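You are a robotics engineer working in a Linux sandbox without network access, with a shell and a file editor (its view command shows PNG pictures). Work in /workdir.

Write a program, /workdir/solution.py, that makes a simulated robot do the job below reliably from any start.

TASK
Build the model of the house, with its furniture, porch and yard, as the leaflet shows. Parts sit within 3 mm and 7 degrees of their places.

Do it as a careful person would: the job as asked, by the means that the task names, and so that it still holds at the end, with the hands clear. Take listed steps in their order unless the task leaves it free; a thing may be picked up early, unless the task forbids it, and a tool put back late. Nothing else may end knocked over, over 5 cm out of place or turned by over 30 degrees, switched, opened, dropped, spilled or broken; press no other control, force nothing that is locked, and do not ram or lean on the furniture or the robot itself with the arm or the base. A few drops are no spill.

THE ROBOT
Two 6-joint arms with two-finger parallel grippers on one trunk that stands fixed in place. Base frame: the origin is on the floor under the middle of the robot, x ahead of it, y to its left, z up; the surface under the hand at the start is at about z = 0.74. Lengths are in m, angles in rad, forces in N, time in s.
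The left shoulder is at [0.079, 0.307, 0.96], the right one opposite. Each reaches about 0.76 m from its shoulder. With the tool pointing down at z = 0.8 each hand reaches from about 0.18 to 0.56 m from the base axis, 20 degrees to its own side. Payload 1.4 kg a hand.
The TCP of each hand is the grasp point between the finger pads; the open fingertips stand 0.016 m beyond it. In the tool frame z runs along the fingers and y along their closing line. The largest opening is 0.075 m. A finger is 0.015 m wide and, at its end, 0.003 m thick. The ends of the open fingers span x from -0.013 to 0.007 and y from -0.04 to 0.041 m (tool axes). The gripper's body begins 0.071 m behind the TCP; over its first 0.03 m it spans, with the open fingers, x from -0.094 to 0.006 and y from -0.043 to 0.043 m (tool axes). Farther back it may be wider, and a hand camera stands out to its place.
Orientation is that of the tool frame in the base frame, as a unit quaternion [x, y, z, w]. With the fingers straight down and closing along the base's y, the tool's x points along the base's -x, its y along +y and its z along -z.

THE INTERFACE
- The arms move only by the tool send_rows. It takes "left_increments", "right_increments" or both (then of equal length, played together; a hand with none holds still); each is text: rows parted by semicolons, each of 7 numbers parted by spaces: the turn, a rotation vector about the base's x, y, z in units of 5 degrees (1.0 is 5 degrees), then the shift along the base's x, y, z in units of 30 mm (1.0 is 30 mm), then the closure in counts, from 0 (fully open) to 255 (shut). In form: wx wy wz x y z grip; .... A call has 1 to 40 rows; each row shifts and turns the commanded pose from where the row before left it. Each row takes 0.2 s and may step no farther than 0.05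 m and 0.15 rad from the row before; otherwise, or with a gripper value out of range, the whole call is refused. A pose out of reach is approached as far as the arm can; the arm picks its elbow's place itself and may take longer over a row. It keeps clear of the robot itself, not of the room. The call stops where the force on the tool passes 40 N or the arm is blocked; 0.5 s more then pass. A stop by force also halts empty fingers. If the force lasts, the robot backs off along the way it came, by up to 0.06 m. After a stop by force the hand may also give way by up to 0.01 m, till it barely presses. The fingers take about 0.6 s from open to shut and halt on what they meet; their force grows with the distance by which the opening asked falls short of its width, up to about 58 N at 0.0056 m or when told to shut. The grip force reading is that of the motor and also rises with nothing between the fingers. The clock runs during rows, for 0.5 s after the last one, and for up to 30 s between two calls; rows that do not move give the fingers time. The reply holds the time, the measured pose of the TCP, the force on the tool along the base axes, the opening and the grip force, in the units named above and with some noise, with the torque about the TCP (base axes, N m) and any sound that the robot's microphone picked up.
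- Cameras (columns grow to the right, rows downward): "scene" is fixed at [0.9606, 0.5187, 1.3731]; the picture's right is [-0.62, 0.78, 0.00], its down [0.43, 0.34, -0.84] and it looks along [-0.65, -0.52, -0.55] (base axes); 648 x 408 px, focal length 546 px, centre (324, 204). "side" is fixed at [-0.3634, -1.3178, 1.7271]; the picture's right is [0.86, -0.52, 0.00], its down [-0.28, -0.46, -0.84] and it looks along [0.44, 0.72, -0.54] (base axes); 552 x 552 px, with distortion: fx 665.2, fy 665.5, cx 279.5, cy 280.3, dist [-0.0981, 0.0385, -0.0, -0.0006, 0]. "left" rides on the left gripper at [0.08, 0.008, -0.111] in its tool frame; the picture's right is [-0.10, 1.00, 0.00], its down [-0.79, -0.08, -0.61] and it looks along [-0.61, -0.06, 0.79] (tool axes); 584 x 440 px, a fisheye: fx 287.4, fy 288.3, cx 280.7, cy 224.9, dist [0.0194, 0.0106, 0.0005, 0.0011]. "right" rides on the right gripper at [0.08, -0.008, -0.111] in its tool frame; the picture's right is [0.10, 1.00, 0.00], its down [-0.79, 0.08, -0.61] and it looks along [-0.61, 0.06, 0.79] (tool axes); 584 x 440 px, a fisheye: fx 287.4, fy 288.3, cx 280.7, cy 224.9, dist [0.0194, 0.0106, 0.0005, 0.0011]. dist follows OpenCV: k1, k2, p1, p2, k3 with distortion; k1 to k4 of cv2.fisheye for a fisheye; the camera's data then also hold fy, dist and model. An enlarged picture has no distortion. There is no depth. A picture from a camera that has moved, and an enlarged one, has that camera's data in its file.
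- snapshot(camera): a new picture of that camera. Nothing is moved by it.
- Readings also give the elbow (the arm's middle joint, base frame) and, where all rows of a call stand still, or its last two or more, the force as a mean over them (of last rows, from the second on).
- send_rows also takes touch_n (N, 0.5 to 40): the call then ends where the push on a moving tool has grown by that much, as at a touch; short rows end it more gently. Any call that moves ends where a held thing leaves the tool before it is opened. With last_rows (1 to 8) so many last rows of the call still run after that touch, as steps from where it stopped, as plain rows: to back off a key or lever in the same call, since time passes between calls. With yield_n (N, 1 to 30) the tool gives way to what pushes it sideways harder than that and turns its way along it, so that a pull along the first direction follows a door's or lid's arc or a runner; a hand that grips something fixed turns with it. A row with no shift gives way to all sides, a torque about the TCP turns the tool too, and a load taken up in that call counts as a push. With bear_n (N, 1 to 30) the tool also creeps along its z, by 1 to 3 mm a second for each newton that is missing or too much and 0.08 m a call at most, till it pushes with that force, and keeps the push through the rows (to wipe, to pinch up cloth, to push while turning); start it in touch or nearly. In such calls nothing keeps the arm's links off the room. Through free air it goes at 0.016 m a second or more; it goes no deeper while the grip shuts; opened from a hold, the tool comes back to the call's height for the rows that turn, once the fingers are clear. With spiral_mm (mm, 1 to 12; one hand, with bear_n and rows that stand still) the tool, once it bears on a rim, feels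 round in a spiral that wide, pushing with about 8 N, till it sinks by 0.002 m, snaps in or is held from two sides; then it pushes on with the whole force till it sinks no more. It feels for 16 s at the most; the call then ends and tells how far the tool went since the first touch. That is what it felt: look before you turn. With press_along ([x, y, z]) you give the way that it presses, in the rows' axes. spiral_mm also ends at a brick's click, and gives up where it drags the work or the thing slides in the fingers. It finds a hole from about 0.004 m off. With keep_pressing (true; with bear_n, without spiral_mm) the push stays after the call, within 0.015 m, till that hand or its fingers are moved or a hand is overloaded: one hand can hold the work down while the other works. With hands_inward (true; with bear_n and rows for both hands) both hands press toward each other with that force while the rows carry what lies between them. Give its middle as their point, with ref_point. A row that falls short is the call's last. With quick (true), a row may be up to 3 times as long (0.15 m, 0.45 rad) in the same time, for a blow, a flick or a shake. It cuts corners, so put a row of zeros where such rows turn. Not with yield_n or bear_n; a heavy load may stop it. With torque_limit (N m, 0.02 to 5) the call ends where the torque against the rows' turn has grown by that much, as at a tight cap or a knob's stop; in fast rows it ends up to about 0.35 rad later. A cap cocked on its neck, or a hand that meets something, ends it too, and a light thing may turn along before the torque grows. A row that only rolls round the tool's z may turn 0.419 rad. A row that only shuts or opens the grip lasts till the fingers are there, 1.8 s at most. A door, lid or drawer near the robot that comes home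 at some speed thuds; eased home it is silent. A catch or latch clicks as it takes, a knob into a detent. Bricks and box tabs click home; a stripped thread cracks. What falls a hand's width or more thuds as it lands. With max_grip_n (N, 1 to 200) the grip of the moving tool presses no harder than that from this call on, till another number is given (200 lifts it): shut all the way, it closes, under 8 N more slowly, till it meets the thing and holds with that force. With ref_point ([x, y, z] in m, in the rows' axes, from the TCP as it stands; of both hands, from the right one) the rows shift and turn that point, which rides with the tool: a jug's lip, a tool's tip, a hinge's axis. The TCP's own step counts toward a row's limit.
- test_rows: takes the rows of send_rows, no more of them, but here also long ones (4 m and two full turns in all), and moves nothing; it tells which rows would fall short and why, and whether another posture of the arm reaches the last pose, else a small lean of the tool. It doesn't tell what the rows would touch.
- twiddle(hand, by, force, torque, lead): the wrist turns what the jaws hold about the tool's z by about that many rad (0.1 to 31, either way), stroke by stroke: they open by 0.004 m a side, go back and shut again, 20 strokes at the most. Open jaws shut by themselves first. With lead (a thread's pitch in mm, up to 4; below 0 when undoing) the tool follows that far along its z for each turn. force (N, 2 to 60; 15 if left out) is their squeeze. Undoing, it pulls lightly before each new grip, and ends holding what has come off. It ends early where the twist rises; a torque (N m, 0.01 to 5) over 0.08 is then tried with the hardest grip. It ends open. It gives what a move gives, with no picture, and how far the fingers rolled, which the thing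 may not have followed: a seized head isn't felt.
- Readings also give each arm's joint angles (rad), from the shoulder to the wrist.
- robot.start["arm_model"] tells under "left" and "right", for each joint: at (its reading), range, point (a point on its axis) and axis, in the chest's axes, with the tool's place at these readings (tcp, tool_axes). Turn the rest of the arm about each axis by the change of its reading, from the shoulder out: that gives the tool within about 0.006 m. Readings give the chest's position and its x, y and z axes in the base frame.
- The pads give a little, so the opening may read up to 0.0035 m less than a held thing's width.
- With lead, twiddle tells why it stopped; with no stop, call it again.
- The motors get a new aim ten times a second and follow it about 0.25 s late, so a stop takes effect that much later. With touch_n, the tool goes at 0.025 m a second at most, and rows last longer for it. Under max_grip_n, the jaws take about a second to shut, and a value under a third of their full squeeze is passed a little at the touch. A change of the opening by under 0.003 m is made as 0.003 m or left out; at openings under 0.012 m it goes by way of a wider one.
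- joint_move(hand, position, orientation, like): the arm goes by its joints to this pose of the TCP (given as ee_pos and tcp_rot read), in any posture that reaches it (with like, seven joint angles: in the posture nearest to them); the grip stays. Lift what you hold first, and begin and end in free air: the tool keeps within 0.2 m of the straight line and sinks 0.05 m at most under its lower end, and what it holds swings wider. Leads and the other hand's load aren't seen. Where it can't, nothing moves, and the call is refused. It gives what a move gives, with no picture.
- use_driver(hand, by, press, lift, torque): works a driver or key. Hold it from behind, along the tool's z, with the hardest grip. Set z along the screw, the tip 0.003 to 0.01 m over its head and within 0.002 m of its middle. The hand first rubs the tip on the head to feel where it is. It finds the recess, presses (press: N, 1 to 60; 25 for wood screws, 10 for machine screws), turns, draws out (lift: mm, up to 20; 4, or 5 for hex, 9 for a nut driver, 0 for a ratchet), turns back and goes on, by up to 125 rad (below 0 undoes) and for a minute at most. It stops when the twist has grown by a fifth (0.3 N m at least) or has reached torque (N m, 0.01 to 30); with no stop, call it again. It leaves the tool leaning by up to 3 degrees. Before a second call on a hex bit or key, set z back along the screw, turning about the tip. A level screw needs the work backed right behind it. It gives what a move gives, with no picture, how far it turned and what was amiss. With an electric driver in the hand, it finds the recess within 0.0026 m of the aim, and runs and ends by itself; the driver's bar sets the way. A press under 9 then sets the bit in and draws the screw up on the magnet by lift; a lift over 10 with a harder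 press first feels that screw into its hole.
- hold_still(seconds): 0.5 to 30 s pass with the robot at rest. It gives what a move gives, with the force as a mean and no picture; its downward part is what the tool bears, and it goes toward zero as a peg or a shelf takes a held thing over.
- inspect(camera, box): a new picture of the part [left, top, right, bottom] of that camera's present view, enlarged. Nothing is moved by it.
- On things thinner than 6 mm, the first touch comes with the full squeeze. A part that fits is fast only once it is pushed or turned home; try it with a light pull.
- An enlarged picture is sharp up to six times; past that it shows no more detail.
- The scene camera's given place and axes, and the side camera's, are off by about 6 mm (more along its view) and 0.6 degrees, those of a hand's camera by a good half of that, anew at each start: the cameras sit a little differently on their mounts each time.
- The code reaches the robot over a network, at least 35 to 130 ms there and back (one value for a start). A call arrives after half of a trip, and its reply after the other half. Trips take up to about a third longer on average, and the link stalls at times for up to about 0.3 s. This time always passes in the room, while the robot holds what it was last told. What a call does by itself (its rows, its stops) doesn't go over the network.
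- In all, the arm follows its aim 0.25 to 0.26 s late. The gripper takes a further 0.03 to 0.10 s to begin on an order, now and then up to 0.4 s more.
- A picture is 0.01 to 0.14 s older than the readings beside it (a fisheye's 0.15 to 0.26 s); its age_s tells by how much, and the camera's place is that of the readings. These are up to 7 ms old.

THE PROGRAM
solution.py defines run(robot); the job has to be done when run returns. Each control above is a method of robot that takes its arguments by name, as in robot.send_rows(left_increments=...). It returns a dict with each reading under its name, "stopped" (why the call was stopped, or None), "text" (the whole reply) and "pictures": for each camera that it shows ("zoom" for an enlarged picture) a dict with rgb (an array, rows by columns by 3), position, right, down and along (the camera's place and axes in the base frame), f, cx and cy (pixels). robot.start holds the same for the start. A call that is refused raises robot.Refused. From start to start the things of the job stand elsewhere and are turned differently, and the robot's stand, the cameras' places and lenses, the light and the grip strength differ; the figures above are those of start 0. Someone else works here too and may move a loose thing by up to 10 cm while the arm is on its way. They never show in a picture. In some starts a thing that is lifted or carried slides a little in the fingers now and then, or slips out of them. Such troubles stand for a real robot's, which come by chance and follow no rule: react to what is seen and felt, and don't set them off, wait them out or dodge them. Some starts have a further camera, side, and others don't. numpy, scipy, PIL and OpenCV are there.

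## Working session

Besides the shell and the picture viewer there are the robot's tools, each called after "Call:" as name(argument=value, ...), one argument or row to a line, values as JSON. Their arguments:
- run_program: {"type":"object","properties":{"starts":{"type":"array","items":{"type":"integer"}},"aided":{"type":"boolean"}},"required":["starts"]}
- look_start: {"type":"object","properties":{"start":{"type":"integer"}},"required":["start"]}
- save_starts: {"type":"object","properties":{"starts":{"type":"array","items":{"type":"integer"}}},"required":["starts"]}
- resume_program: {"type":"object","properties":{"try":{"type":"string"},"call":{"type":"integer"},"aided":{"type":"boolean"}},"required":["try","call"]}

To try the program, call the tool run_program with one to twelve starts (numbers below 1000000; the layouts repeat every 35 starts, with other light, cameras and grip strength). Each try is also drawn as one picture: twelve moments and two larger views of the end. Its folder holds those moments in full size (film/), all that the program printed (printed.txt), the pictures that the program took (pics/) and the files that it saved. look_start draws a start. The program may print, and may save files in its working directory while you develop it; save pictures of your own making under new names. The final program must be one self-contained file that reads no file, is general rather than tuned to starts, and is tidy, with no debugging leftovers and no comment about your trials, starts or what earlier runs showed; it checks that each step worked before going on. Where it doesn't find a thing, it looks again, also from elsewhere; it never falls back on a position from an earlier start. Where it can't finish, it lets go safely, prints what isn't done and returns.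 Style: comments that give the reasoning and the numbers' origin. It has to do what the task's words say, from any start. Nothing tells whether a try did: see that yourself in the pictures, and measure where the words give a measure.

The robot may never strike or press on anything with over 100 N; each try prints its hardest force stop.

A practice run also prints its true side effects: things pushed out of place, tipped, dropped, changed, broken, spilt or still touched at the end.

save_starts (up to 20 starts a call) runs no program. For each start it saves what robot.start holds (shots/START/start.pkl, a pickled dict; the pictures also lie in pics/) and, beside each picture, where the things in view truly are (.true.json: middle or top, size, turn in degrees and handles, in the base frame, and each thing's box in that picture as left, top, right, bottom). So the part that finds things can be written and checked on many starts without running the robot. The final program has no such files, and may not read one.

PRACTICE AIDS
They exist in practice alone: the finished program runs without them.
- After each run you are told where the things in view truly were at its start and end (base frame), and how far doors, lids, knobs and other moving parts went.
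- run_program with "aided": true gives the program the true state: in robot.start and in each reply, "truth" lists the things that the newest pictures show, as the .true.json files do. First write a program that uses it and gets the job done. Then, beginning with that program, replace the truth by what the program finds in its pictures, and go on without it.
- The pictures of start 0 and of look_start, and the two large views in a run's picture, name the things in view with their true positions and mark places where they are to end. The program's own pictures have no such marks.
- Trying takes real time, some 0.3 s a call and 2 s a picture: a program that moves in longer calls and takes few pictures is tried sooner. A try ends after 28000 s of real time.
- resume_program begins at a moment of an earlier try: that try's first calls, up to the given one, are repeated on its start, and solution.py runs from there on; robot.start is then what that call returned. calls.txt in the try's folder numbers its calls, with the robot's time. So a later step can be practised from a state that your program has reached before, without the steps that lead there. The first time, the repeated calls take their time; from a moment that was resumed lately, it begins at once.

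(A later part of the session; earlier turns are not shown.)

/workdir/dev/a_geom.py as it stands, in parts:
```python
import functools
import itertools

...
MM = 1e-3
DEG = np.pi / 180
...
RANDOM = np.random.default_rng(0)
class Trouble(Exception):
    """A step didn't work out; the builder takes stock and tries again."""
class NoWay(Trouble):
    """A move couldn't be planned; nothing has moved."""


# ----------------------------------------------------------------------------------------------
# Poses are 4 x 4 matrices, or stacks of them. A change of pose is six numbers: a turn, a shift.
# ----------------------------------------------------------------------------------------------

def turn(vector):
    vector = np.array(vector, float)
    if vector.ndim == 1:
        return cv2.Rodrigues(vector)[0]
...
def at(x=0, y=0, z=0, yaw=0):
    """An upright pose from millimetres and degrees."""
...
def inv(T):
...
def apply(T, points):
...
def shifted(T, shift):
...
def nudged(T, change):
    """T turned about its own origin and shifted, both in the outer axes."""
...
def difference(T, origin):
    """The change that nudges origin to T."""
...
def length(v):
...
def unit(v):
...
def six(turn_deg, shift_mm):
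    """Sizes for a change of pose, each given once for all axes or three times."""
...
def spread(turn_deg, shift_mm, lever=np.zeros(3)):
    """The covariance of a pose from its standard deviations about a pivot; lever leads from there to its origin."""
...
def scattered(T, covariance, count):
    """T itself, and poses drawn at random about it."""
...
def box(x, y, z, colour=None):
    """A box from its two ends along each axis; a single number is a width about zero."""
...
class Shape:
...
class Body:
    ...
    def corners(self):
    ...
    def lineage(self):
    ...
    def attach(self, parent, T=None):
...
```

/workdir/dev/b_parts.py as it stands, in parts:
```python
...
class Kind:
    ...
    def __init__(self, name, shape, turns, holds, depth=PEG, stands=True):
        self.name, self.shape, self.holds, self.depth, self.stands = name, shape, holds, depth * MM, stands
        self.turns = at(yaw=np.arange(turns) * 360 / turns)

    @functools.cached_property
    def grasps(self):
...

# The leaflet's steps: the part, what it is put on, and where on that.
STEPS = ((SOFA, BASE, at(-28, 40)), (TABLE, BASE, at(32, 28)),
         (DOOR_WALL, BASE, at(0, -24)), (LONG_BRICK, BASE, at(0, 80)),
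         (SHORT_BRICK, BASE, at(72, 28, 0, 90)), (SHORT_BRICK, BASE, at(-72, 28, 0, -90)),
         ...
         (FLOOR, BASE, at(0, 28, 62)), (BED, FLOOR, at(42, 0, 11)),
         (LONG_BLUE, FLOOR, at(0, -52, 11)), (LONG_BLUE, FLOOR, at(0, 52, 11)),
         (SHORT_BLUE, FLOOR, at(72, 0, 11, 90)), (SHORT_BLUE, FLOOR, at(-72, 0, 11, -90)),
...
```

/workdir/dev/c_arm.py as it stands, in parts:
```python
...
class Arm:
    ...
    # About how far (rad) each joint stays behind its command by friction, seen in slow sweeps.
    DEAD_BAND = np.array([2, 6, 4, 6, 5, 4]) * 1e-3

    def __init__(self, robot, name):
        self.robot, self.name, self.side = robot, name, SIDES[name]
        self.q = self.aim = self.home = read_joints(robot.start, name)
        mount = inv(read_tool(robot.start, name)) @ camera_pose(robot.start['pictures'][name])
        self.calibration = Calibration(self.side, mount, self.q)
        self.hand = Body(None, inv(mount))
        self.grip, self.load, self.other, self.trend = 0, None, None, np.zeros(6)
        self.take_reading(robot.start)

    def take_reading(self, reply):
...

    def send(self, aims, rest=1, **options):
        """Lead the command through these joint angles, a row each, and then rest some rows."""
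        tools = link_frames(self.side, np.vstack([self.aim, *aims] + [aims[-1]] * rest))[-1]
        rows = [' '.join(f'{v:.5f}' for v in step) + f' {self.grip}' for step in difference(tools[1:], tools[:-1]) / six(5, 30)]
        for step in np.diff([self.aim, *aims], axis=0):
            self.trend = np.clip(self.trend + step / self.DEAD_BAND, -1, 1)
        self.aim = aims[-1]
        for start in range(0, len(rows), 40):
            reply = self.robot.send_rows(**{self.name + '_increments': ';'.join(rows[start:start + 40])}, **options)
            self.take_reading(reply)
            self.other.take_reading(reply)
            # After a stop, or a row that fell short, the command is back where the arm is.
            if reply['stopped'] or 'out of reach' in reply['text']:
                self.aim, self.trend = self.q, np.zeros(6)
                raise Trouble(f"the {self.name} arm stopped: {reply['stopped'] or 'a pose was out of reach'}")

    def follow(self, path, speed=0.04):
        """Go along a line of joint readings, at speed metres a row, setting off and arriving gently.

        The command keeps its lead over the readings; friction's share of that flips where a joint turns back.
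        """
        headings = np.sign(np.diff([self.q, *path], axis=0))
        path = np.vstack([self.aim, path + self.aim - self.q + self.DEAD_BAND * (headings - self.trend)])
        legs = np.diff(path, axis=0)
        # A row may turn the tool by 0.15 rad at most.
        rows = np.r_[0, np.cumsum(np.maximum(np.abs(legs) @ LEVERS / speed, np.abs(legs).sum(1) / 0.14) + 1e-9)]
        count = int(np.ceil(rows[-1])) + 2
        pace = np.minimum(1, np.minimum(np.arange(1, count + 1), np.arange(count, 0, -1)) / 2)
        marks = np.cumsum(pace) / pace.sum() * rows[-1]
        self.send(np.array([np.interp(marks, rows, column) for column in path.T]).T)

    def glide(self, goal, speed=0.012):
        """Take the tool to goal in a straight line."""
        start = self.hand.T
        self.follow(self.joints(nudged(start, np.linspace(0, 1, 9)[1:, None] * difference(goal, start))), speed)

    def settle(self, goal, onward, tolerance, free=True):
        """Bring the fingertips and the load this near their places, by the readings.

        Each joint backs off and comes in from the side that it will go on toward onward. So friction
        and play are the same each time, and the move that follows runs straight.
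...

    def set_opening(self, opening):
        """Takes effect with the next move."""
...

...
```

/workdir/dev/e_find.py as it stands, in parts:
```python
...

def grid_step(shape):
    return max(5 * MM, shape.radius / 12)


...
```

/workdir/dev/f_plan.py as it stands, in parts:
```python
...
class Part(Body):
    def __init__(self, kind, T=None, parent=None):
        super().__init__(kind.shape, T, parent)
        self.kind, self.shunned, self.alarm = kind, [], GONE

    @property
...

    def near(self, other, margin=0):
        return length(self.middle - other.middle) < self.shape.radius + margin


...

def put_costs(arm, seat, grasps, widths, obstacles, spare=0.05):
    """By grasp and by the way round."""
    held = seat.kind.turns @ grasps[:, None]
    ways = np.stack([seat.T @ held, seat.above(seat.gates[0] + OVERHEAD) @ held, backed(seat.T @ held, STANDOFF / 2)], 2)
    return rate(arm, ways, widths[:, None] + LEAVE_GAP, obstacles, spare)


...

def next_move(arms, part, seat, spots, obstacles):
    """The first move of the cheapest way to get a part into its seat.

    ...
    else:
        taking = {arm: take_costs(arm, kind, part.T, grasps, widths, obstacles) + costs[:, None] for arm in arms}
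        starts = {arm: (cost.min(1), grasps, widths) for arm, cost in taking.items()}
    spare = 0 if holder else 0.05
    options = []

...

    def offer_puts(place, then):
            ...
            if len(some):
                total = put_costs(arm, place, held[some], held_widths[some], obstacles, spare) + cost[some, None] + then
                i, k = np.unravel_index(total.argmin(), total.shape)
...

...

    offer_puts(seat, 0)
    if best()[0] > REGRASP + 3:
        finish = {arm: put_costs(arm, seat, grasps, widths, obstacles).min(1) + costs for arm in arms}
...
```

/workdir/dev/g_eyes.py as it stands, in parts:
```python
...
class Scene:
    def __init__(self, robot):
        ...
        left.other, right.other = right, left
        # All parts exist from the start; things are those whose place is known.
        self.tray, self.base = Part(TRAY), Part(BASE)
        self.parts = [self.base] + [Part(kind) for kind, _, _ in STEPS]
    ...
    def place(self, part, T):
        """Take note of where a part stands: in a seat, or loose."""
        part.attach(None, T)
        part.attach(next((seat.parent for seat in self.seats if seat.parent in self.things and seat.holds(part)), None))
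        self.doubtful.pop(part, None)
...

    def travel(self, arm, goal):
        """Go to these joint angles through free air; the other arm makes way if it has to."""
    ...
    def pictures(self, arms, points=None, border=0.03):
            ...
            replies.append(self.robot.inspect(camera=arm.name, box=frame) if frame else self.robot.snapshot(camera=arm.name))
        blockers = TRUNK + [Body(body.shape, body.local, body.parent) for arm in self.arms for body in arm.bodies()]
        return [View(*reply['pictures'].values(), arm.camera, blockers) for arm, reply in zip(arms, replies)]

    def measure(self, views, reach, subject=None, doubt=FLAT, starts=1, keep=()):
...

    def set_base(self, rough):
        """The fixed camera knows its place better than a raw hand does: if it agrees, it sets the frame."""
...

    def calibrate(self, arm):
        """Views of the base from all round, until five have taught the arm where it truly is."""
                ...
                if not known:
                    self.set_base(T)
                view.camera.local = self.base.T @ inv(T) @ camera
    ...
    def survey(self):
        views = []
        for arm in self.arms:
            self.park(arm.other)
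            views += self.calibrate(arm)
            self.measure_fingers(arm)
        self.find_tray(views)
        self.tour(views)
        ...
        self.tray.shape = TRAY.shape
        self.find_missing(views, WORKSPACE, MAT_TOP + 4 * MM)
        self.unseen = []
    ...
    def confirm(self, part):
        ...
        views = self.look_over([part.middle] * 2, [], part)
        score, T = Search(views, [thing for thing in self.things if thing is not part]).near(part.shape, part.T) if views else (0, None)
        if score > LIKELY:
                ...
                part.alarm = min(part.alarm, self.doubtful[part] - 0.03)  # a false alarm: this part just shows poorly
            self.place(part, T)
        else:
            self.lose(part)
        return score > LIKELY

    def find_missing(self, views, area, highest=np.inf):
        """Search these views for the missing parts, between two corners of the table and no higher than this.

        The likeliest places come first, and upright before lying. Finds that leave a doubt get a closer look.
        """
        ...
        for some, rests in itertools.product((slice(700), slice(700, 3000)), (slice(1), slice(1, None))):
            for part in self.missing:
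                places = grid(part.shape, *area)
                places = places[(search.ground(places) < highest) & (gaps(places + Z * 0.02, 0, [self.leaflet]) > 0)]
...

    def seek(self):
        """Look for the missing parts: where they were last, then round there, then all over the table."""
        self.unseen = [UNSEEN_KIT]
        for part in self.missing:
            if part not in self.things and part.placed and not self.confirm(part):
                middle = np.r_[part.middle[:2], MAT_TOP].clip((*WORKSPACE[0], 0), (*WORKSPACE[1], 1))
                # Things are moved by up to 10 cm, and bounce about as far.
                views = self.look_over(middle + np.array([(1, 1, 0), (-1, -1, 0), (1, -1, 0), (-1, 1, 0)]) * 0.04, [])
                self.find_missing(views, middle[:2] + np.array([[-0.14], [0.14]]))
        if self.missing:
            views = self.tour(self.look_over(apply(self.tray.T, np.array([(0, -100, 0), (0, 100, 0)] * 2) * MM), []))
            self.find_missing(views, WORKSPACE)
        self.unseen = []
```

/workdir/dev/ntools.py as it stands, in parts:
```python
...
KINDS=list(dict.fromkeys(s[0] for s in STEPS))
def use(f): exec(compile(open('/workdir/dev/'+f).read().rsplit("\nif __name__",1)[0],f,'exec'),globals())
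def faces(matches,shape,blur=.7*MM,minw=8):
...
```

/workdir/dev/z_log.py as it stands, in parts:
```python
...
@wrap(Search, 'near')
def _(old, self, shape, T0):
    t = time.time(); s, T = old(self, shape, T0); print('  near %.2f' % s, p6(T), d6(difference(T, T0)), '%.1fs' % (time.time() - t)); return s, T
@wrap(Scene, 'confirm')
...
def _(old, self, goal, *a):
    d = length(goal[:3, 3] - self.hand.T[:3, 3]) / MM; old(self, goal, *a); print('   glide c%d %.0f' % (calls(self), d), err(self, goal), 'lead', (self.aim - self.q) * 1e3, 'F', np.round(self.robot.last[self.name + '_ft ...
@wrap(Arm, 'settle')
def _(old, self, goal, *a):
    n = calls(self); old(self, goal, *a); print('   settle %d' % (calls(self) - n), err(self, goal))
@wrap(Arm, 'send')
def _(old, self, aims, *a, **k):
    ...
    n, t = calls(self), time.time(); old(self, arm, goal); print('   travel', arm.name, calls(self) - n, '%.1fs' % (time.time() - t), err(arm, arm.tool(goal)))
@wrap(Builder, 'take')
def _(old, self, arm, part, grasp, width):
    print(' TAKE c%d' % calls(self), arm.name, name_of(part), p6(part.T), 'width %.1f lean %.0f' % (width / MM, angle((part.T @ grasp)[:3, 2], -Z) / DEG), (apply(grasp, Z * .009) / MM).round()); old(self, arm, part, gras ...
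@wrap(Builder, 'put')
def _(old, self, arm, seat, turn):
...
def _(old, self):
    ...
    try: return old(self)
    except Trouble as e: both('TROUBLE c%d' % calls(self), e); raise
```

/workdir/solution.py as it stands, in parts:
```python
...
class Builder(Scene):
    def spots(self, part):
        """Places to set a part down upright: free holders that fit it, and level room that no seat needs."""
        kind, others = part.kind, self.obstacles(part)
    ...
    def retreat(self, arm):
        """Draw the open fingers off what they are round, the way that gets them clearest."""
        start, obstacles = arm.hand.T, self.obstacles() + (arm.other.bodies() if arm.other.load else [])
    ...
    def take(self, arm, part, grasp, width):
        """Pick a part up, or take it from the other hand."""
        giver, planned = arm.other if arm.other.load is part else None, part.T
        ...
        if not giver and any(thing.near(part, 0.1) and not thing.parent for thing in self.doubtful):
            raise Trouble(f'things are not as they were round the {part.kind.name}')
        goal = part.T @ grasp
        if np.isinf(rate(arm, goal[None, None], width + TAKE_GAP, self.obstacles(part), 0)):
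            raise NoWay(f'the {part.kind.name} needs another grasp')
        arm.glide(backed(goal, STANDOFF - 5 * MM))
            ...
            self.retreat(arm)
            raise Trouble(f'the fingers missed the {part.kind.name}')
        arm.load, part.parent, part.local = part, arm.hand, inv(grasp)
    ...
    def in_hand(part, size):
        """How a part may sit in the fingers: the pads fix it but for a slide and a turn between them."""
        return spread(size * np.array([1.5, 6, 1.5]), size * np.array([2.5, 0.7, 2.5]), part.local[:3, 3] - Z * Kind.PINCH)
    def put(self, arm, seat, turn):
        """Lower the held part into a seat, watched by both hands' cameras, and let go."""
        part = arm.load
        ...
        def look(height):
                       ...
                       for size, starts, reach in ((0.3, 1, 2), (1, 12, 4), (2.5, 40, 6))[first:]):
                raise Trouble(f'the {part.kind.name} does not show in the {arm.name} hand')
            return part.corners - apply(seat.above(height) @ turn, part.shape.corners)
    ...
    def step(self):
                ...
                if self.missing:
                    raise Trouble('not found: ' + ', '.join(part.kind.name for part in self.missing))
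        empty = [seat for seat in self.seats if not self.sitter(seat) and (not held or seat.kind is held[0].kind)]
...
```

```bash
cd /workdir/dev; mkdir -p old5; cp [a-h]_*.py z_log.py old5/
cat > /tmp/e1.py <<'EOF'
import sys; sys.path.insert(0,'/workdir/dev')
from ed import *
# ---- geometry
sub('a_geom.py','''    """A move couldn't be planned; nothing has moved."""
''','''    """A move couldn't be planned; nothing has moved."""


class Stopped(Trouble):
    """An arm didn't get to the end of its move."""

    def __init__(self, arm, reason):
        super().__init__(f'the {arm.name} arm stopped: {reason}')
        self.arm = arm
''')
# ---- parts
sub('b_parts.py','''# The leaflet's steps: the part, what it is put on, and where on that.
''','''# The leaflet's steps: the part, what it is put on, and where on that. The long walls go toward the
# outer sides of their slots, since the short ones have only 1 mm of room at each end between them.
OUTWARD = 0.8
''')
sub('b_parts.py','(DOOR_WALL, BASE, at(0, -24)), (LONG_BRICK, BASE, at(0, 80)),','(DOOR_WALL, BASE, at(0, -24 - OUTWARD)), (LONG_BRICK, BASE, at(0, 80 + OUTWARD)),')
sub('b_parts.py','(LONG_BLUE, FLOOR, at(0, -52, 11)), (LONG_BLUE, FLOOR, at(0, 52, 11)),','(LONG_BLUE, FLOOR, at(0, -52 - OUTWARD, 11)), (LONG_BLUE, FLOOR, at(0, 52 + OUTWARD, 11)),')
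# ---- arm
between('c_arm.py','    def send(self','    def set_opening','''    def send(self, aims, rest=1, **options):
        """Lead the command through these joint angles, a row each, and then rest some rows."""
        tools = link_frames(self.side, np.vstack([self.aim, *aims] + [aims[-1]] * rest))[-1]
        rows = [' '.join(f'{v:.5f}' for v in step) + f' {self.grip}' for step in difference(tools[1:], tools[:-1]) / six(5, 30)]
        for step in np.diff([self.aim, *aims], axis=0):
            self.trend = np.clip(self.trend + step / self.DEAD_BAND, -1, 1)
        self.aim = aims[-1]
        for start in range(0, len(rows), 40):
            try:
                reply = self.robot.send_rows(**{self.name + '_increments': ';'.join(rows[start:start + 40])}, **options)
                self.take_reading(reply)
                self.other.take_reading(reply)
                reason = reply['stopped'] or 'out of reach' in reply['text'] and 'a pose was out of reach'
            except self.robot.Refused as refusal:
                reason = refusal
            if reason or self.load and self.opening < self.EMPTY:
                # After a stop, or a row that fell short, the command is back where the arm is.
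                self.aim, self.trend = self.q, np.zeros(6)
                raise Stopped(self, reason or 'its fingers are empty')

    def follow(self, path, speed=0.04):
        """Go along a line of joint readings, at speed metres a row, setting off and arriving gently.

        The command keeps its lead over the readings. Friction's share of that flips where a joint
        turns back by more than the 2 mrad that it scatters anyway.
        """
        steps = np.diff([self.q, *path], axis=0)
        headings = list(itertools.accumulate(steps / 1e-3, lambda heading, step: np.clip(heading + step, -1, 1), initial=self.trend))
        path = np.vstack([self.q, path]) + self.aim - self.q + self.DEAD_BAND * (headings - self.trend)
        legs = np.diff(path, axis=0)
        # A row may turn the tool by 0.15 rad at most. Very short rows get lost, so a short move is one row.
        rows = np.r_[0, np.cumsum(np.maximum(np.abs(legs) @ LEVERS / speed, np.abs(legs).sum(1) / 0.14) + 1e-9)]
        count = int(np.ceil(rows[-1])) + 2 * (rows[-1] > 1)
        pace = np.minimum(1, np.minimum(np.arange(1, count + 1), np.arange(count, 0, -1)) / 2)
        marks = np.cumsum(pace) / pace.sum() * rows[-1]
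        self.send(np.array([np.interp(marks, rows, column) for column in path.T]).T)

    def glide(self, goal, share=1.0):
        """Take the tool to goal, or this share of the way, in a straight line."""
        start = self.hand.T
        self.follow(self.joints(nudged(start, np.linspace(0, share, 9)[1:, None] * difference(goal, start))), 0.016)

    def miss(self, goal):
        """How far the fingertips and the load are from where goal has them. Height counts for less."""
        points = np.vstack([Z * Kind.PINCH, *([apply(self.load.local, self.load.shape.corners)] if self.load else [])])
        return length((apply(self.hand.T, points) - apply(goal, points)) * (1, 1, 0.6)).max()

    def settle(self, goal, tolerance, tries=4):
        """Each move ends up to some millimetres off, by friction; make up for that by the readings."""
        for _ in range(tries):
            if self.miss(goal) > tolerance:
                self.glide(goal, 0.75)

''')
sub('c_arm.py','''    DEAD_BAND = np.array([2, 6, 4, 6, 5, 4]) * 1e-3
''','''    DEAD_BAND = np.array([2, 6, 4, 6, 5, 4]) * 1e-3
    EMPTY = 1.5 * MM  # the thinnest part has 5 mm, and the pads give by 3.5 mm at most
''')
sub('c_arm.py','''        self.q = self.aim = self.home = read_joints(robot.start, name)
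        mount = inv(read_tool(robot.start, name)) @ camera_pose(robot.start['pictures'][name])
        self.calibration = Calibration(self.side, mount, self.q)
        self.hand = Body(None, inv(mount))
        self.grip, self.load, self.other, self.trend = 0, None, None, np.zeros(6)
        self.take_reading(robot.start)
''','''        self.q = self.aim = read_joints(robot.start, name)
        self.grip, self.load, self.other, self.trend = 0, None, None, np.zeros(6)
        self.hand = Body(None, None)
        self.forget()
        self.take_reading(robot.start)

    def forget(self):
        """Back to what the robot says of itself."""
        mount = inv(read_tool(self.robot.start, self.name)) @ camera_pose(self.robot.start['pictures'][self.name])
        self.calibration, self.hand.local = Calibration(self.side, mount, self.q), inv(mount)
        self.update()
''')
# ---- find
between('e_find.py','    def near(self','\n\ndef grid_step','''    def near(self, kind, T):
        """The best score and pose of a part that stands about at T, but may lean or face the other way."""
        shape = kind.shape
        scatter = six(min(10, 0.4 / shape.radius), 4)
        ways = [T] + [T @ at(yaw=180)] * (len(kind.turns) == 1)
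        poses = [self.breed(shape, scattered(way, np.diag((1.5 * scatter) ** 2), 1500), scatter, 3 * MM) for way in ways]
        return self.polish(shape, [T, *np.concatenate(poses)], np.diag(scatter ** 2), 2.5 * MM)
''')
# ---- plan
sub('f_plan.py','''        self.kind, self.shunned, self.alarm = kind, [], GONE
''','''        self.kind, self.shunned, self.alarm, self.searches = kind, [], GONE, 0
''')
sub('f_plan.py','''def put_costs(arm, seat, grasps, widths, obstacles, spare=0.05):
    """By grasp and by the way round."""
    held = seat.kind.turns @ grasps[:, None]
    ways = np.stack([seat.T @ held, seat.above(seat.gates[0] + OVERHEAD) @ held, backed(seat.T @ held, STANDOFF / 2)], 2)
''','''def put_costs(arm, seat, grasps, widths, obstacles, spare=0.05, short=0):
    """By grasp and by the way round. The part is let go short of its seat by this much."""
    held = seat.kind.turns @ grasps[:, None]
    low = seat.above(short) @ held
    ways = np.stack([low, seat.above(seat.gates[0] + OVERHEAD) @ held, backed(low, STANDOFF / 2)], 2)
''')
sub('f_plan.py','def next_move(arms, part, seat, spots, obstacles):','def next_move(arms, part, seat, spots, obstacles, spare):')
sub('f_plan.py','''take_costs(arm, kind, part.T, grasps, widths, obstacles) + costs[:, None] for arm in arms}''','''take_costs(arm, kind, part.T, grasps, widths, obstacles, spare) + costs[:, None] for arm in arms}''')
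sub('f_plan.py','''    spare = 0 if holder else 0.05
''','''    allowance = (min(spare, 0), kind.drop) if holder else (0.05, 0)
''')
sub('f_plan.py','''held_widths[some], obstacles, spare) + cost''','''held_widths[some], obstacles, *allowance) + cost''')
sub('b_parts.py','''        self.turns = at(yaw=np.arange(turns) * 360 / turns)
''','''        self.turns = at(yaw=np.arange(turns) * 360 / turns)
        self.drop = (3.5 if stands else 1.5) * MM  # from how far above its seat it falls into it safely
''')
# ---- eyes
sub('g_eyes.py','''        # All parts exist from the start; things are those whose place is known.
''','''        self.forget()

    def forget(self):
        """All parts exist from the start; things are those whose place is known."""
        for arm in self.arms:
            arm.forget()
''')
sub('g_eyes.py','''        part.attach(None, T)
        part.attach(next(''','''        if part is self.base and self.tray in self.things:
            T = self.tray.T @ level(inv(self.tray.T) @ T, LAWN * MM)
        part.attach(None, T)
        part.attach(next(''')
between('g_eyes.py','    def set_base','    def calibrate','''    def set_base(self, rough, overview):
        """The fixed camera knows its place better than a raw hand does: if it agrees, it sets the frame."""
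        score, T = self.search_base(overview)
        agrees = score > FOUND and np.all(np.abs(difference(T, rough)) < six(12, 70))
        self.place(self.base, level(T if agrees else rough, LAWN_TOP))

''')
sub('g_eyes.py','def calibrate(self, arm):','def calibrate(self, arm, overview):')
sub('g_eyes.py','self.set_base(T)','self.set_base(T, overview)')
sub('g_eyes.py','''        views = []
        for arm in self.arms:
            self.park(arm.other)
            views += self.calibrate(arm)
            self.measure_fingers(arm)
''','''        picture = self.robot.snapshot(camera='scene')['pictures']['scene']
        overview, views = View(picture, Body(None, camera_pose(picture)), self.own_bodies()), []
        for arm in self.arms:
            self.park(arm.other)
            views += self.calibrate(arm, overview)
            self.measure_fingers(arm)
        # Both arms have learnt from the same base only if the first still finds it in its place.
        if not (self.face(self.arms[:1], self.base.middle, []) and self.measure(self.pictures(self.arms[:1]), 5 * MM, self.base)):
            raise Trouble('the lawn base was moved')
''')
sub('g_eyes.py','''        blockers = TRUNK + [Body(body.shape, body.local, body.parent) for arm in self.arms for body in arm.bodies()]
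        return [View(*reply['pictures'].values(), arm.camera, blockers) for arm, reply in zip(arms, replies)]
''','''        return [View(*reply['pictures'].values(), arm.camera, self.own_bodies()) for arm, reply in zip(arms, replies)]
''')
sub('g_eyes.py','''    def travel(self, arm, goal):''','''    def own_bodies(self):
        """The robot as it stands at this moment."""
        return TRUNK + [Body(body.shape, body.local, body.parent) for arm in self.arms for body in arm.bodies()]

    def travel(self, arm, goal):''')
sub('g_eyes.py','.near(part.shape, part.T)','.near(part.kind, part.T)')
sub('g_eyes.py','''            self.place(part, T)
        else:
            self.lose(part)''','''            self.place(part, T)
            part.searches = 0
        else:
            self.lose(part)''')
sub('g_eyes.py','''                    self.place(part, T)
                    search.add(part)
''','''                    self.place(part, T)
                    self.doubtful[part] = 1
                    search.add(part)
''')
sub('g_eyes.py','Finds that leave a doubt get a closer look.','Each find is to get a closer look.')
between('g_eyes.py','    def seek(self)',None,'''    def seek(self):
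        """Look for the missing parts: where they were last, then round there, then all over the table."""
        for arm in self.arms:
            self.park(arm)
        # Not knowing where they are, the hands keep above all that they could stand on or carry.
        tops = [part.corners[:, 2].max() / MM for part in self.missing if part.placed and part.parent]
        self.unseen = [Body(Shape([box(3000, 3000, (700, max(tops + [UNSEEN_KIT.shape.high[2] / MM])))]), np.eye(4))]
        try:
            for part in self.missing:
                part.searches += 1
                if part.placed and part not in self.things and part.parent not in self.missing and not self.confirm(part):
                    middle = np.r_[part.middle[:2], MAT_TOP].clip((*WORKSPACE[0], 0), (*WORKSPACE[1], 1))
                    # Things are moved by up to 10 cm, and bounce about as far.
                    views = self.look_over(middle + np.array([(1, 1, 0), (-1, -1, 0), (1, -1, 0), (-1, 1, 0)]) * 0.04, [])
                    self.find_missing(views, [part], middle[:2] + np.array([[-0.14], [0.14]]))
            if self.missing:
                views = self.tour(self.look_over(apply(self.tray.T, np.array([(0, -100, 0), (0, 100, 0)] * 2) * MM), []))
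                self.find_missing(views, self.missing, WORKSPACE)
        finally:
            self.unseen = []

    def inspect(self):
        """Look the house over from all round. Says whether all that shows of it sits well."""
        house = [part for part in self.parts if part in self.things and self.base in part.lineage()[1:]]
        views = self.look_over([np.mean([part.middle for part in house], 0)] * 5, [])
        for part in house:
            others = [thing for thing in self.things if thing is not part]
            if sum(len(view.edges_of(part, others)[0]) for view in views) > 40:
                score, T = Search(views, others).near(part.kind, part.T)
                if score < FOUND or not any(seat.holds(Part(part.kind, T)) for seat in self.seats if seat.parent is part.parent):
                    self.doubtful[part] = 1
        return not self.doubtful
''')
sub('g_eyes.py','self.find_missing(views, WORKSPACE, MAT_TOP + 4 * MM)','self.find_missing(views, self.missing, WORKSPACE, MAT_TOP + 4 * MM)')
sub('g_eyes.py','def find_missing(self, views, area, highest=np.inf):','def find_missing(self, views, parts, area, highest=np.inf):')
sub('g_eyes.py','Search these views for the missing parts,','Search these views for some missing parts,')
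sub('g_eyes.py','''            for part in self.missing:
                places = grid(''','''            for part in [part for part in parts if part not in self.things]:
                places = grid(''')
EOF
python3 /tmp/e1.py
cat > h_build.py <<'EOF'


# ----------------------------------------------------------------------------------------------
# Handling: taking a part and putting it down, each watched and checked.
# ----------------------------------------------------------------------------------------------

GRIP = 35           # N
HOVER = 4 * MM      # a part is lined up this far above each gate
ALIGNED = 1.2 * MM  # half of what the chamfers make up for; the way down adds about as much
SEATING = 2 * MM    # how far the command goes on below the seat: about 4 N on these soft joints


def in_hand(part, size):
    """How a part may sit in the fingers: the pads fix it but for a slide and a turn between them."""
    return spread(size * np.array([1.5, 6, 1.5]), size * np.array([2.5, 0.7, 2.5]), part.local[:3, 3] - Z * Kind.PINCH)


class Handler(Scene):
    def roomiest(self, arm, tools, openings, obstacles):
        """The first of these openings that leaves the fingers 3 mm of room at the tool poses, or else the last."""
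        q = arm.joints(np.array(tools))
        openings = np.minimum(openings, WIDEST)
        return next((opening for opening in openings if arm.clearance(q, opening, obstacles).min() > 3 * MM), openings[-1])

    def retreat(self, arm):
        """Draw the open fingers off what they are round, the way that gets them clearest."""
        start, obstacles = arm.hand.T, self.obstacles() + (arm.other.bodies() if arm.other.load else [])
        along = start[:3, 2]
        shifts = np.array([unit(-along + aside) * distance for distance in (0.045, 0.03, 0.02)
                           for aside in (0, 0.6 * Z, *np.outer((0.5, -0.5, 1.5, -1.5), start[:3, 0]))])
        q = arm.joints(shifted(start, shifts[:, None] * np.linspace(0.2, 1, 5)[:, None]))
        room = arm.clearance(q.reshape(-1, 6), arm.opening, obstacles).reshape(len(q), -1)
        worth = 3 * room.min(1) + room[:, -1].clip(None, 0.015) + 0.005 * (unit(shifts) @ -along) + slack(q).min(1).clip(None, 0)
        arm.glide(shifted(start, shifts[worth.argmax()]))

    def release(self, arm):
        """Open as wide as there is room, so that the fingers leave without brushing the part."""
        obstacles = [thing for thing in self.obstacles(arm.load) if thing not in (TOP, self.tray, self.base)]
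        obstacles += arm.other.bodies() if arm.other.load else []
        arm.load = None
        arm.open(self.roomiest(arm, [arm.hand.T], arm.opening + MM + LEAVE_GAP * np.array([3, 2, 1.5, 1]), obstacles))
        self.retreat(arm)

    def take(self, arm, part, grasp, width):
        """Pick a part up, or take it from the other hand."""
        giver, planned = arm.other if arm.other.load is part else None, part.T
        arm.set_opening(width + TAKE_GAP)
        self.travel(arm, arm.joints(backed(planned @ grasp)))
        # It may have been moved while the arm was on its way. One view tells its height and lean
        # poorly, so those are held to what is known.
        doubt = in_hand(part, 1) if giver else spread((0.8, 0.8, 2), (2, 2, 0.5), planned[:3, 3] - part.middle)
        if not self.measure(self.pictures(self.arms if giver else [arm], part.corners, 0.05), 4 * MM, part, doubt, 8):
            part.shunned.append(grasp)
            if not giver:
                self.doubtful[part] = 1
            raise Trouble(f'the {part.kind.name} does not show before the {arm.name} hand')
        if not giver and any(thing.near(part, 0.05) for thing in self.doubtful):
            raise Trouble(f'things are not as they were round the {part.kind.name}')
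        goal = part.T @ grasp
        if np.isinf(rate(arm, goal[None, None], width + TAKE_GAP, self.obstacles(part), -0.04)):
            raise NoWay(f'the {part.kind.name} needs another grasp')
        arm.settle(backed(goal), 3 * MM, 1)
        arm.glide(backed(goal, 2 * MM))
        arm.settle(goal, 1.1 * MM)
        arm.shut(GRIP)
        # The pads give, so the opening reads a little short.
        if not -3.5 * MM < arm.opening - width < 2 * MM:
            part.shunned.append(grasp)
            if not giver:
                self.doubtful[part] = 1
            arm.open(max(width + TAKE_GAP, arm.opening + LEAVE_GAP))
            self.retreat(arm)
            raise Trouble(f'the fingers missed the {part.kind.name}')
        # Shutting has squared the part to the pads and drawn it between them; it kept its place otherwise.
        slide = difference(inv(arm.hand.T) @ part.T, inv(grasp))[3:] * (1, 0, 1)
        arm.load, part.parent, part.local = part, arm.hand, shifted(inv(grasp), slide)
        if giver:
            self.release(giver)
        else:
            arm.glide(shifted(arm.hand.T, Z * (part.kind.depth + 12 * MM)))

    def watch(self, arm, watchers, seat, least=0):
        """Measure the held part against its seat, searching ever wider for it in the fingers."""
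        part = arm.load
        views = self.pictures(watchers, np.vstack([part.corners, seat.corners[seat.shape.corners[:, 2] <= 0]]))
        for size, starts, reach in ((0.3, 1, 2), (1, 12, 4), (2.5, 40, 6))[least:]:
            if self.measure(views, reach * MM, part, in_hand(part, size), starts, [seat.parent]):
                return
        raise Trouble(f'the {part.kind.name} does not show in the {arm.name} hand')

    def centred(self, seat, part):
        """The shift along its length that leaves a part the most room between its neighbours."""
        shifts = at(x=np.linspace(-1.2, 1.2, 13))
        neighbours = [thing for thing in self.things if thing.parent is seat.parent and thing is not part]
        room = gaps(apply(seat.above(seat.gates[0] - 20 * MM) @ shifts, part.shape.corners), 0, neighbours).min(1)
        return shifts[(room - 0.1 * np.abs(shifts[:, 0, 3])).argmax()] if len(seat.gates) > 1 else np.eye(4)

    def put(self, arm, seat, turn):
        """Lower the held part into a seat, watched by both hands' cameras, and let go."""
        part, kind = arm.load, seat.kind
        way = self.centred(seat, part) @ turn

        def tool(height):
            return seat.above(height) @ way @ inv(part.local)

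        def height():
            return (part.corners - apply(seat.T @ way, part.shape.corners))[:, 2].max()

        # The house may be moved while the arm is on its way, so the part comes in above all of it if it can.
        near = seat.gates[0] + OVERHEAD
        skyline = max(thing.corners[:, 2].max() for thing in self.things if seat.lineage()[-1] in thing.lineage())
        tops = np.linspace(max(near, skyline - seat.T[2, 3] + kind.depth + 10 * MM), near, 5)
        costs = rate(arm, np.array([[tool(top)] for top in tops]), arm.opening, self.obstacles(part), 0.05)
        top = tops[np.r_[np.isfinite(costs[:-1]), True].argmax()]
        self.travel(arm, arm.joints(tool(top)))
        swept = [body for h in (top, near, 0) for body in arm.bodies(arm.joints(tool(h)), arm.opening + LEAVE_GAP)]
        watchers = [arm] + [arm.other] * bool(self.face([arm.other], seat.middle, [arm.camera.T], seat, swept))
        self.watch(arm, watchers, seat, 1)
        if any(thing.near(seat, 0.05) for thing in self.doubtful):
            raise Trouble(f'things are not as they were round the place of the {kind.name}')
        if np.isinf(put_costs(arm, seat, (turn @ inv(part.local))[None], np.array([arm.opening + MM]),
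                              self.obstacles(part), -0.04, kind.drop)[0, 0]):
            raise NoWay(f'the {kind.name} sits askew in the fingers')
        arm.settle(tool(top), 3 * MM, 1)
        for gate, below in zip(seat.gates, (*seat.gates[1:], None)):
            # Between close neighbours the way down is made in short steps, each put right.
            for h in np.linspace(height(), gate + HOVER, 2 if gate == seat.gates[0] else 4)[1:]:
                arm.glide(tool(h))
                arm.settle(tool(h), ALIGNED, 1)
            for _ in range(3):
                self.watch(arm, watchers, seat)
                seen = arm.miss(tool(gate + HOVER))
                arm.settle(tool(gate + HOVER), ALIGNED)
                if seen < 3 * ALIGNED and arm.miss(tool(gate + HOVER)) < 1.3 * ALIGNED:
                    break
            arm.glide(tool(gate - 9 * MM if below else -SEATING))
            # On the rim it stays at the gate's height. Anything lower is friction: go on a little.
            for _ in range(2):
                if not below and 0.7 * MM < height() < max(gate - 2 * MM, HOVER):
                    arm.glide(shifted(arm.hand.T, -Z * min(height() + MM, 3.5 * MM)))
            self.watch(arm, watchers, seat)
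            if height() > (gate - 3 * MM if below else kind.drop + 0.5 * MM):
                arm.glide(tool(near))
                raise Trouble(f'the {kind.name} did not go in')
        self.place(part, part.T)
        self.release(arm)
        shown = self.measure(self.pictures(watchers, part.corners), 3 * MM, part, spread(3, 1.5), 6, [seat.parent])
        self.place(part, part.T)
        if not shown or not seat.holds(part):
            self.doubtful[part] = 1
            raise Trouble(f'the {kind.name} does not sit well')


# ----------------------------------------------------------------------------------------------
# Building: one move at a time, each chosen from how things stand now.
# ----------------------------------------------------------------------------------------------

PATIENCE = 16  # troubles in a row, without a step gained, before the job is given up


class Builder(Handler):
    inspected = None  # how many steps were done when the house was last looked over

    @property
    def held(self):
        return next((arm.load for arm in self.arms if arm.load), None)

    @property
    def done(self):
        """The parts of the steps that are done, from the first on."""
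        return list(itertools.takewhile(bool, map(self.sitter, self.seats)))

    def spots(self, part, shunned=()):
        """Places to set a part down upright: free holders that fit it, and level room that no seat needs."""
        kind, others = part.kind, self.obstacles(part)
        spots = [Seat(kind, T, self.tray) for kinds, T in SLOTS if kind in kinds]
        spots = [spot for spot in spots if gaps(spot.corners + Z * kind.depth, 0, [o for o in others if o is not self.tray]).min() > 3 * MM]
        tops = [(self.base, 130, 100, 0), (self.tray, 175, 450, 0)]
        tops += [(floor, 66, 46, 11) for floor in self.done if floor.kind is FLOOR and floor is not part]
        for top, x, y, z in tops if kind.stands else ():
            local = at(RANDOM.uniform(-x, x, 2000), RANDOM.uniform(-y, y, 2000), z, RANDOM.uniform(0, 360, 2000)) @ kind.rests[0]
            local = local[(np.abs(apply(local, kind.shape.corners)[..., :2]) < (x * MM, y * MM)).all((1, 2))][:600]
            skin = apply(top.T @ local, kind.shape.skin(8 * MM))
            holes = [seat for seat in self.seats if seat.parent is top and seat.local[2, 3] < (z + 1) * MM]
            free = ((gaps(skin + Z * 3 * MM, 0, [top]).min(1) > 2.5 * MM) & (gaps(skin, 0, holes).min(1) > 0)
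                    & (gaps(skin, 0, [o for o in others if o not in (top, TOP, self.tray)]).min(1) > 6 * MM))
            spots += [Seat(kind, T, top, (0,)) for T in local[free][:60]]
        spots = [spot for spot in spots if not any(spot.near(place, 0.07) for place in shunned)]
        # Both hands reach best straight ahead of the robot.
        return sorted(spots, key=lambda spot: length(spot.middle[:2] - (0.36, 0)) + 0.15 * RANDOM.random())

    def above(self, body, lowest, highest):
        """The parts, other than those of finished steps, that a body would meet between these lifts."""
        swept = [Body(body.shape, shifted(body.T, Z * lift)) for lift in np.linspace(lowest, highest, 5)]
        return [part for part in self.parts[1:] if part in self.things and part not in (body, self.held, *self.done)
                and gaps(apply(part.T, part.shape.skin(4 * MM)), 0, swept).min() < -2.5 * MM]

    def uppermost(self, part):
        """The part itself if it can be lifted, or else the one that has to come off it first."""
        riders = [rider for rider in self.above(part, 6 * MM, 20 * MM) if rider.middle[2] > part.middle[2]]
        return self.uppermost(max(riders, key=lambda rider: rider.middle[2])) if riders else part

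    def plan(self, part, seat):
        """The next move toward a seat; with less room to spare if there is no other way."""
        for spare in (0.05, 0, -0.03):
            with contextlib.suppress(NoWay):
                return next_move(self.arms, part, seat, lambda: self.spots(part), self.obstacles(part), spare)
        return None

    def plan_aside(self, part, shunned=()):
        """The next move that gets a part out of the way."""
        for spot, spare in itertools.product(self.spots(part, shunned)[:25], (0.05, -0.03)):
            with contextlib.suppress(NoWay):
                return next_move(self.arms, part, spot, None, self.obstacles(part), spare)
        return None

    def perform(self, part, action, arm, *rest):
        if action == 'take':
            self.take(arm, part, *rest)
        elif action == 'put':
            self.put(arm, *rest)
        else:
            self.travel(arm, rest[0])
            self.take(rest[1], part, *rest[2:])

    def advance(self, seat):
        """One move toward filling a seat: with its part, or with what is in the way of that."""
        loose = [part for part in self.parts[1:] if part in self.things and part not in self.done]
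        fitting = [part for part in loose if part.kind is seat.kind]
        fitting.sort(key=lambda part: (part is not self.held, any(self.sitter(other) is part for other in self.seats),
                                       length(part.middle - seat.middle)))
        blockers = [part for part in self.above(seat, 0, seat.gates[0] + OVERHEAD) if part is not fitting[0]]
        for part in [] if blockers else fitting:
            if self.held is part or not self.held and self.uppermost(part) is part:
                move = self.plan(part, seat)
                if move:
                    return self.perform(part, *move)
        wanted = seat, fitting[0]
        neighbours = [part for part in loose if part not in fitting and any(part.near(place, place.shape.radius + 0.03) for place in wanted)]
        neighbours.sort(key=lambda part: min(length(part.middle - place.middle) for place in wanted))
        for part in [self.held] if self.held else map(self.uppermost, blockers + neighbours):
            move = self.plan_aside(part, [place for place in wanted if place is not part])
            if move:
                return self.perform(part, *move)
        if not self.held:
            self.doubtful[fitting[0]] = 1
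        raise NoWay(f'no grasp brings the {seat.kind.name} to its place')

    def recover(self, arm):
        """After a stop: see whether the load is still there, and doubt all that the hand may have hit."""
        part, arm.load = arm.load, None
        arm.send([arm.aim], rest=3)
        if part and arm.opening > Arm.EMPTY:
            arm.load = part
        elif part:
            part.attach(None, shifted(part.T, Z * (MAT_TOP + 0.01 - part.middle[2])))
            self.lose(part)
        tips = Body(None, arm.hand.T).T[:3, 3]
        for thing in self.parts:
            if thing in self.things and thing is not self.held and gaps(tips[None], 0, [thing], 0.1)[0] < 0.04:
                self.doubtful[thing] = 1

    def step(self):
        """Clear up a doubt, look for what is missing, or make a move. Says whether there is more to do."""
        count = len(self.done)
        seat = self.seats[count] if count < len(self.seats) else None
        doubtful = [part for part in self.doubtful if part is not self.held]
        # A part that a later step needs may yet turn up; only the present step's can't be done without.
        needed = self.base in self.missing or seat and all(part in self.missing or part in self.done for part in self.parts if part.kind is seat.kind)
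        if doubtful:
            self.confirm(max(doubtful, key=lambda part: part.shape.radius))
        elif needed or any(part.searches < 2 for part in self.missing):
            self.seek()
            if self.missing:
                raise Trouble('not found: ' + ', '.join(part.kind.name for part in self.missing))
        elif self.inspected != count and not self.held and (not seat or seat.kind in (FLOOR, ROOF)):
            # What the floor and the roof cover can't be put right afterwards.
            self.inspected = count
            self.inspect()
        elif seat:
            self.advance(seat)
        else:
            return False
        return True

    def build(self):
        troubles, best, stopped = 0, 0, None
        for _ in range(30 * len(self.seats)):
            try:
                if stopped:
                    self.recover(stopped)
                    stopped = None
                if not self.step():
                    return
            except Trouble as trouble:
                print(f'Step {len(self.done) + 1}: {trouble}.')
                troubles, stopped = troubles + 1, getattr(trouble, 'arm', None)
            if len(self.done) > best:
                troubles, best = 0, len(self.done)
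            if troubles > PATIENCE:
                return

    def finish(self):
        """Set down what is still held, and take the hands away."""
        for _ in range(3):
            with contextlib.suppress(Trouble):
                move = self.held and self.plan_aside(self.held)
                if move:
                    self.perform(self.held, *move)
        for arm in self.arms:
            with contextlib.suppress(Trouble):
                if arm.load:
                    # With no place for it, it is lowered till it is just clear of what is under it.
                    drops = np.arange(0, 0.3, 0.004)
                    q = arm.joints(shifted(arm.hand.T, -drops[:, None] * Z))
                    free = (slack(q) > 0) & (arm.clearance(q, arm.opening, self.obstacles(arm.load), arm.cargo) > 0)
                    arm.follow(q[:max(1, free.argmin())], 0.016)
                    self.release(arm)
                self.park(arm)


def run(robot):
    builder = Builder(robot)
    for _ in range(4):
        try:
            builder.survey()
        except Trouble as trouble:
            print(f'Looking round: {trouble}.')
            builder.finish()
            builder.forget()
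        else:
            builder.build()
            break
    builder.finish()
    undone = [seat.kind.name for seat in builder.seats if not builder.sitter(seat)]
    print('Not in place: ' + ', '.join(undone) + '.' if undone else 'The house is built.')
EOF
python3 - <<'EOF'
import sys; sys.path.insert(0,'/workdir/dev')
from ed import *
sub('a_geom.py','import functools\n','import contextlib\nimport functools\n')
sub('h_build.py',"tips = Body(None, arm.hand.T).T[:3, 3]","tips = arm.hand.T[:3, 3]")
sub('f_plan.py',"    if best()[0] > REGRASP + 3:","    if spots and best()[0] > REGRASP + 3:")
sub('z_log.py',"@wrap(Builder, 'take')","@wrap(Handler, 'take')")
sub('z_log.py',"@wrap(Builder, 'put')","@wrap(Handler, 'put')")
sub('z_log.py',"""def _(old, self, shape, T0):
    t = time.time(); s, T = old(self, shape, T0); print('  near %.2f' % s,""","""def _(old, self, kind, T0):
    t = time.time(); s, T = old(self, kind, T0); print('  near', kind.name, '%.2f' % s,""")
between('z_log.py',"@wrap(Arm, 'settle')","@wrap(Arm, 'send')","")
sub('z_log.py',"old(self, goal, *a); print('   glide c%d %.0f' % (calls(self), d), err(self, goal), 'lead', (self.aim - self.q) * 1e3, 'F', np.round(self.robot.last[self.name + '_ft_force']))",
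 "old(self, goal, *a); print('   %s c%d %.0f' % ('fix' if a else 'glide', calls(self), d), err(self, goal), 'lead', ((self.aim - self.q) * 1e3).round().astype(int), 'F', np.round(self.robot.last[self.name + '_ft_force']).astype(int))")
sub('z_log.py',"    except Trouble as e: both('TROUBLE c%d' % calls(self), e); raise","    except Trouble as e: both('TROUBLE c%d step %d' % (calls(self), len(self.done) + 1), e); raise")
EOF
cat > z_run.py <<'EOF'
RESUME = None
UNTIL = 20
real_run = run
def run(robot):
    global LOG
    robot = Recorder(robot); LAST['t0'] = time.time(); LOG = open('log.txt', 'w')
    LAST['until'] = lambda b: UNTIL < 20 and len(b.done) >= UNTIL
    made = []
    init = Scene.__init__; Scene.__init__ = lambda self, r: (init(self, r), made.append(self))[0]
    try:
        if RESUME:
            b = load(RESUME[0], 's%04d' % RESUME[1], robot); robot.calls = RESUME[1]; made.append(b); b.build(); b.finish()
        else:
            real_run(robot)
    except Exception: both(traceback.format_exc())
    b = made[0]
    both('seated', sum(bool(b.sitter(s)) for s in b.seats), 'worst', np.max([np.divide(s.misfit(b.sitter(s)), (MM, DEG)) for s in b.seats if b.sitter(s)] + [(0, 0)], 0).round(1), 'confirms', LAST.get('confirms', 0))
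    dump(b, 'end')
    pickle.dump((robot.moves, LAST.get('sends')), open('rec/moves.pkl', 'wb')); both('time %.0f calls %d' % (time.time() - LAST['t0'], robot.calls))
EOF
./mk; cat u2.py u4.py | cut -c1-220
```

```text
if 'MM' not in globals(): exec(open('n.py').read())
NAMES={'lawn base':BASE,'doorway':DOOR_WALL,'long brick':LONG_BRICK,'short brick':SHORT_BRICK,'long blue':LONG_BLUE,'short blue':SHORT_BLUE,'dining':TABLE,'sofa':SOFA,'bed':BED,'column':COLUMN,'porch roof':PORCH,'tree':T
def true_tray(s):
    d=[t for t in truth(s) if 'doorway' in t['name']][0]
    return at(*(np.array(d['centre'][:2])*1000),761,d['yaw']+180)@inv(at(-85,250,12,90))
def true_bodies(s):
    out=[]; tr=true_tray(s)
    for t in truth(s):
        k=[v for n,v in NAMES.items() if n in t['name']][0]
        T=at(0,0,0,t['yaw']); T[:3,3]=np.array(t['centre'])-T[:3,:3]@k.shape.middle
        b=Body(k.shape,T); b.kind=k; b.tilt=t['tilt']; out.append(b)
    for k,T in ((TRAY,np.eye(4)),(FLOOR,at(-95,-250,7.5,-90)),(ROOF,at(90,-255,7.5,-90)),(SIGN,SLOTS[8][1])):
        b=Body(k.shape,tr@T); b.kind=k; b.tilt=0; out.append(b)
    return out
if __name__=='__main__':
  import collections
  C=collections.defaultdict(list); ims=[]
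  for s in range(35):
    B=true_bodies(s); st=start(s)
    for c in ('scene','side'):
        p=st['pictures'][c]; cam=Body(None,camera_pose(p)); v=View(p,cam)
        L=[b for b in B if b.kind in (TRAY,BASE,ROOF,FLOOR)]
        m,cv=fit([v],L,B,{cam:(cam.T,spread(.6,8))},25*MM)
        cols=collections.defaultdict(list)
        for b in B:
            if b.tilt: continue
            eye=apply(inv(b.T),v.eye); tg=b.shape.low+RANDOM.random((600,3))*(b.shape.high-b.shape.low); r=unit(tg-eye); t=b.shape.cast(eye,r); P=(eye+r*t[:,None])[np.isfinite(t)]
            ok=v.shows(apply(b.T,P),[o for o in B if o is not b]); P=P[ok]
            if len(P):
                for n,col in zip(b.shape.colours(P),v.sample(v.project(apply(b.T,P))[:,None])[:,0]): cols[(b.kind.name if n in('grey','white') else '',n)].append(col)
        w=np.median(cols[('mat','grey')],0); C[(c,'MAT')].append(w)
        for k,a in cols.items():
            if k[1] and len(a)>20: C[(c,*k)].append(np.median(a,0)/w*100)
        if s in (3,8) : ims.append(draw(v,B,scale=1.2,sp=4))
  for k in sorted(C,key=lambda k:k[1:]):
    a=np.array(C[k]); l=np.log(a+5); f=np.c_[l[:,0]-l[:,1],l[:,2]-l[:,1],l.mean(1)]
    print(k,len(a),np.median(a,0).round(),f.std(0).round(2))
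  show(ims,2)
if 'MM' not in globals(): exec(open('n.py').read())
use('u2.py')
TOP=Body(Shape([box(3000,3000,(700,740))]),np.eye(4))
def world(s):
    B=true_bodies(s); tray=Part(TRAY,true_tray(s)); parts=[]
    for b in B:
        if b.kind is BASE: base=Part(BASE,b.T)
        elif b.kind is not TRAY:
            T=b.T
            if b.tilt>60:
                R=b.T[:3,:3]@(about(1,86*DEG) if b.kind is TABLE else about(0,-90*DEG)); c=b.middle; T=pose(R,c-R@b.shape.middle); T=shifted(T,Z*(.74-apply(T,b.shape.corners)[:,2].min()))
            elif b.tilt>1: T=shifted(T,Z*.002)
            parts.append(Part(b.kind,T))
    parts+=[Part(TREE,tray.T@SLOTS[12][1]),Part(POT,tray.T@SLOTS[11][1])]
    return tray,base,parts
def spots_for(kind,tray,base,others,part):
    out=[]
    for kinds,T in SLOTS:
        if kind in kinds or (kinds[0] is DOOR_WALL and kind in (SHORT_BRICK,SHORT_BLUE)):
            for dx in ((0,) if kind in kinds else (-24,24)):
                s=Seat(kind,T@at(dx),tray)
                if all(length(p.T[:3,3]-(tray.T@T)[:3,3])>.02 for p in others if isinstance(p,Part)): out.append(s)
    if kind.stands:
        n=600; ghosts=[Body(k.shape,T,base) for k,on,T in STEPS if on is BASE and k is not FLOOR]; skin=kind.shape.skin(8*MM); flat=[]
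        for sup,half in ((base,(130,100)),(tray,(180,450))):
            L=at(RANDOM.uniform(-1,1,n)*half[0],RANDOM.uniform(-1,1,n)*half[1],0,RANDOM.uniform(0,360,n))@kind.rests[0]
            P=apply(L,skin); ok=(np.abs(P[...,:2])<np.array(half)*MM).all((1,2)); L=L[ok]; P=apply(sup.T,P[ok])
            ok=(gaps(P+Z*.003,0,others).min(1)>2.9*MM)&(gaps(P,0,ghosts+[o for o in others if o not in (sup,TOP) and o is not tray]).min(1)>6*MM)
            flat+=[Seat(kind,T,sup,0) for T in L[ok][:25]]
        out+=[flat[i] for i in RANDOM.permutation(len(flat))]
    return out
def simulate(s,verbose=False):
    class R: start=start(s)
    arms=[Arm(R,n) for n in SIDES]; tray,base,parts=world(s); on={BASE:base}; leaf=Body(LEAFLET,tray.T); done=[]; line=[]
    for kind,sup,T in STEPS:
        seat=Seat(kind,T,on[sup],hemmed_in=kind in(SHORT_BRICK,SHORT_BLUE)); part=min((p for p in parts if p.kind is kind and p not in done),key=lambda p:length(p.middle-seat.middle))
        obs=[TOP,tray,base,leaf]+[p for p in parts if p is not part]; txt=''; t=time.time()
        for _ in range(8):
            try: m=next_move(arms,part,seat,lambda:spots_for(kind,tray,base,obs,part),obs)
            except Trouble as e: txt+='FAIL'; 
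            if 'FAIL' in txt:
                for a in arms: a.load=None
                break
            a=m[1]
            if m[0]=='take':
                a.load=part; a.opening=m[3]-MM; tool=part.T@m[2]; part.parent=a.hand; part.local=inv(m[2]); txt+=a.name[0].upper()+'%.0f'%(angle(tool[:3,2],-Z)/DEG)
            elif m[0]=='put':
                a.load=None; tool=m[2].T@m[3]@inv(part.local); part.parent=None; part.local=m[2].T@m[3]; txt+='>%.0f'%(angle(tool[:3,2],-Z)/DEG)
                if m[2] is seat: break
                txt+='*'
            else:
                a.load=None; b=m[3]; b.load=part; b.opening=m[5]-MM; part.parent=b.hand; part.local=inv(m[4]); txt+='=PASS'+b.name[0]
        part.parent=None; part.local=seat.T; done.append(part); on[kind]=part
        if verbose or '*' in txt or 'FAIL' in txt or 'PASS' in txt: line.append('%s:%s(%.1fs)'%(kind.name.replace(' ','')[:8],txt,time.time()-t))
    print(s,*line,flush=True)
if __name__=='__main__':
    for s in map(int,sys.argv[2:]) if len(sys.argv)>2 else range(35): simulate(s,int(sys.argv[1]))
```

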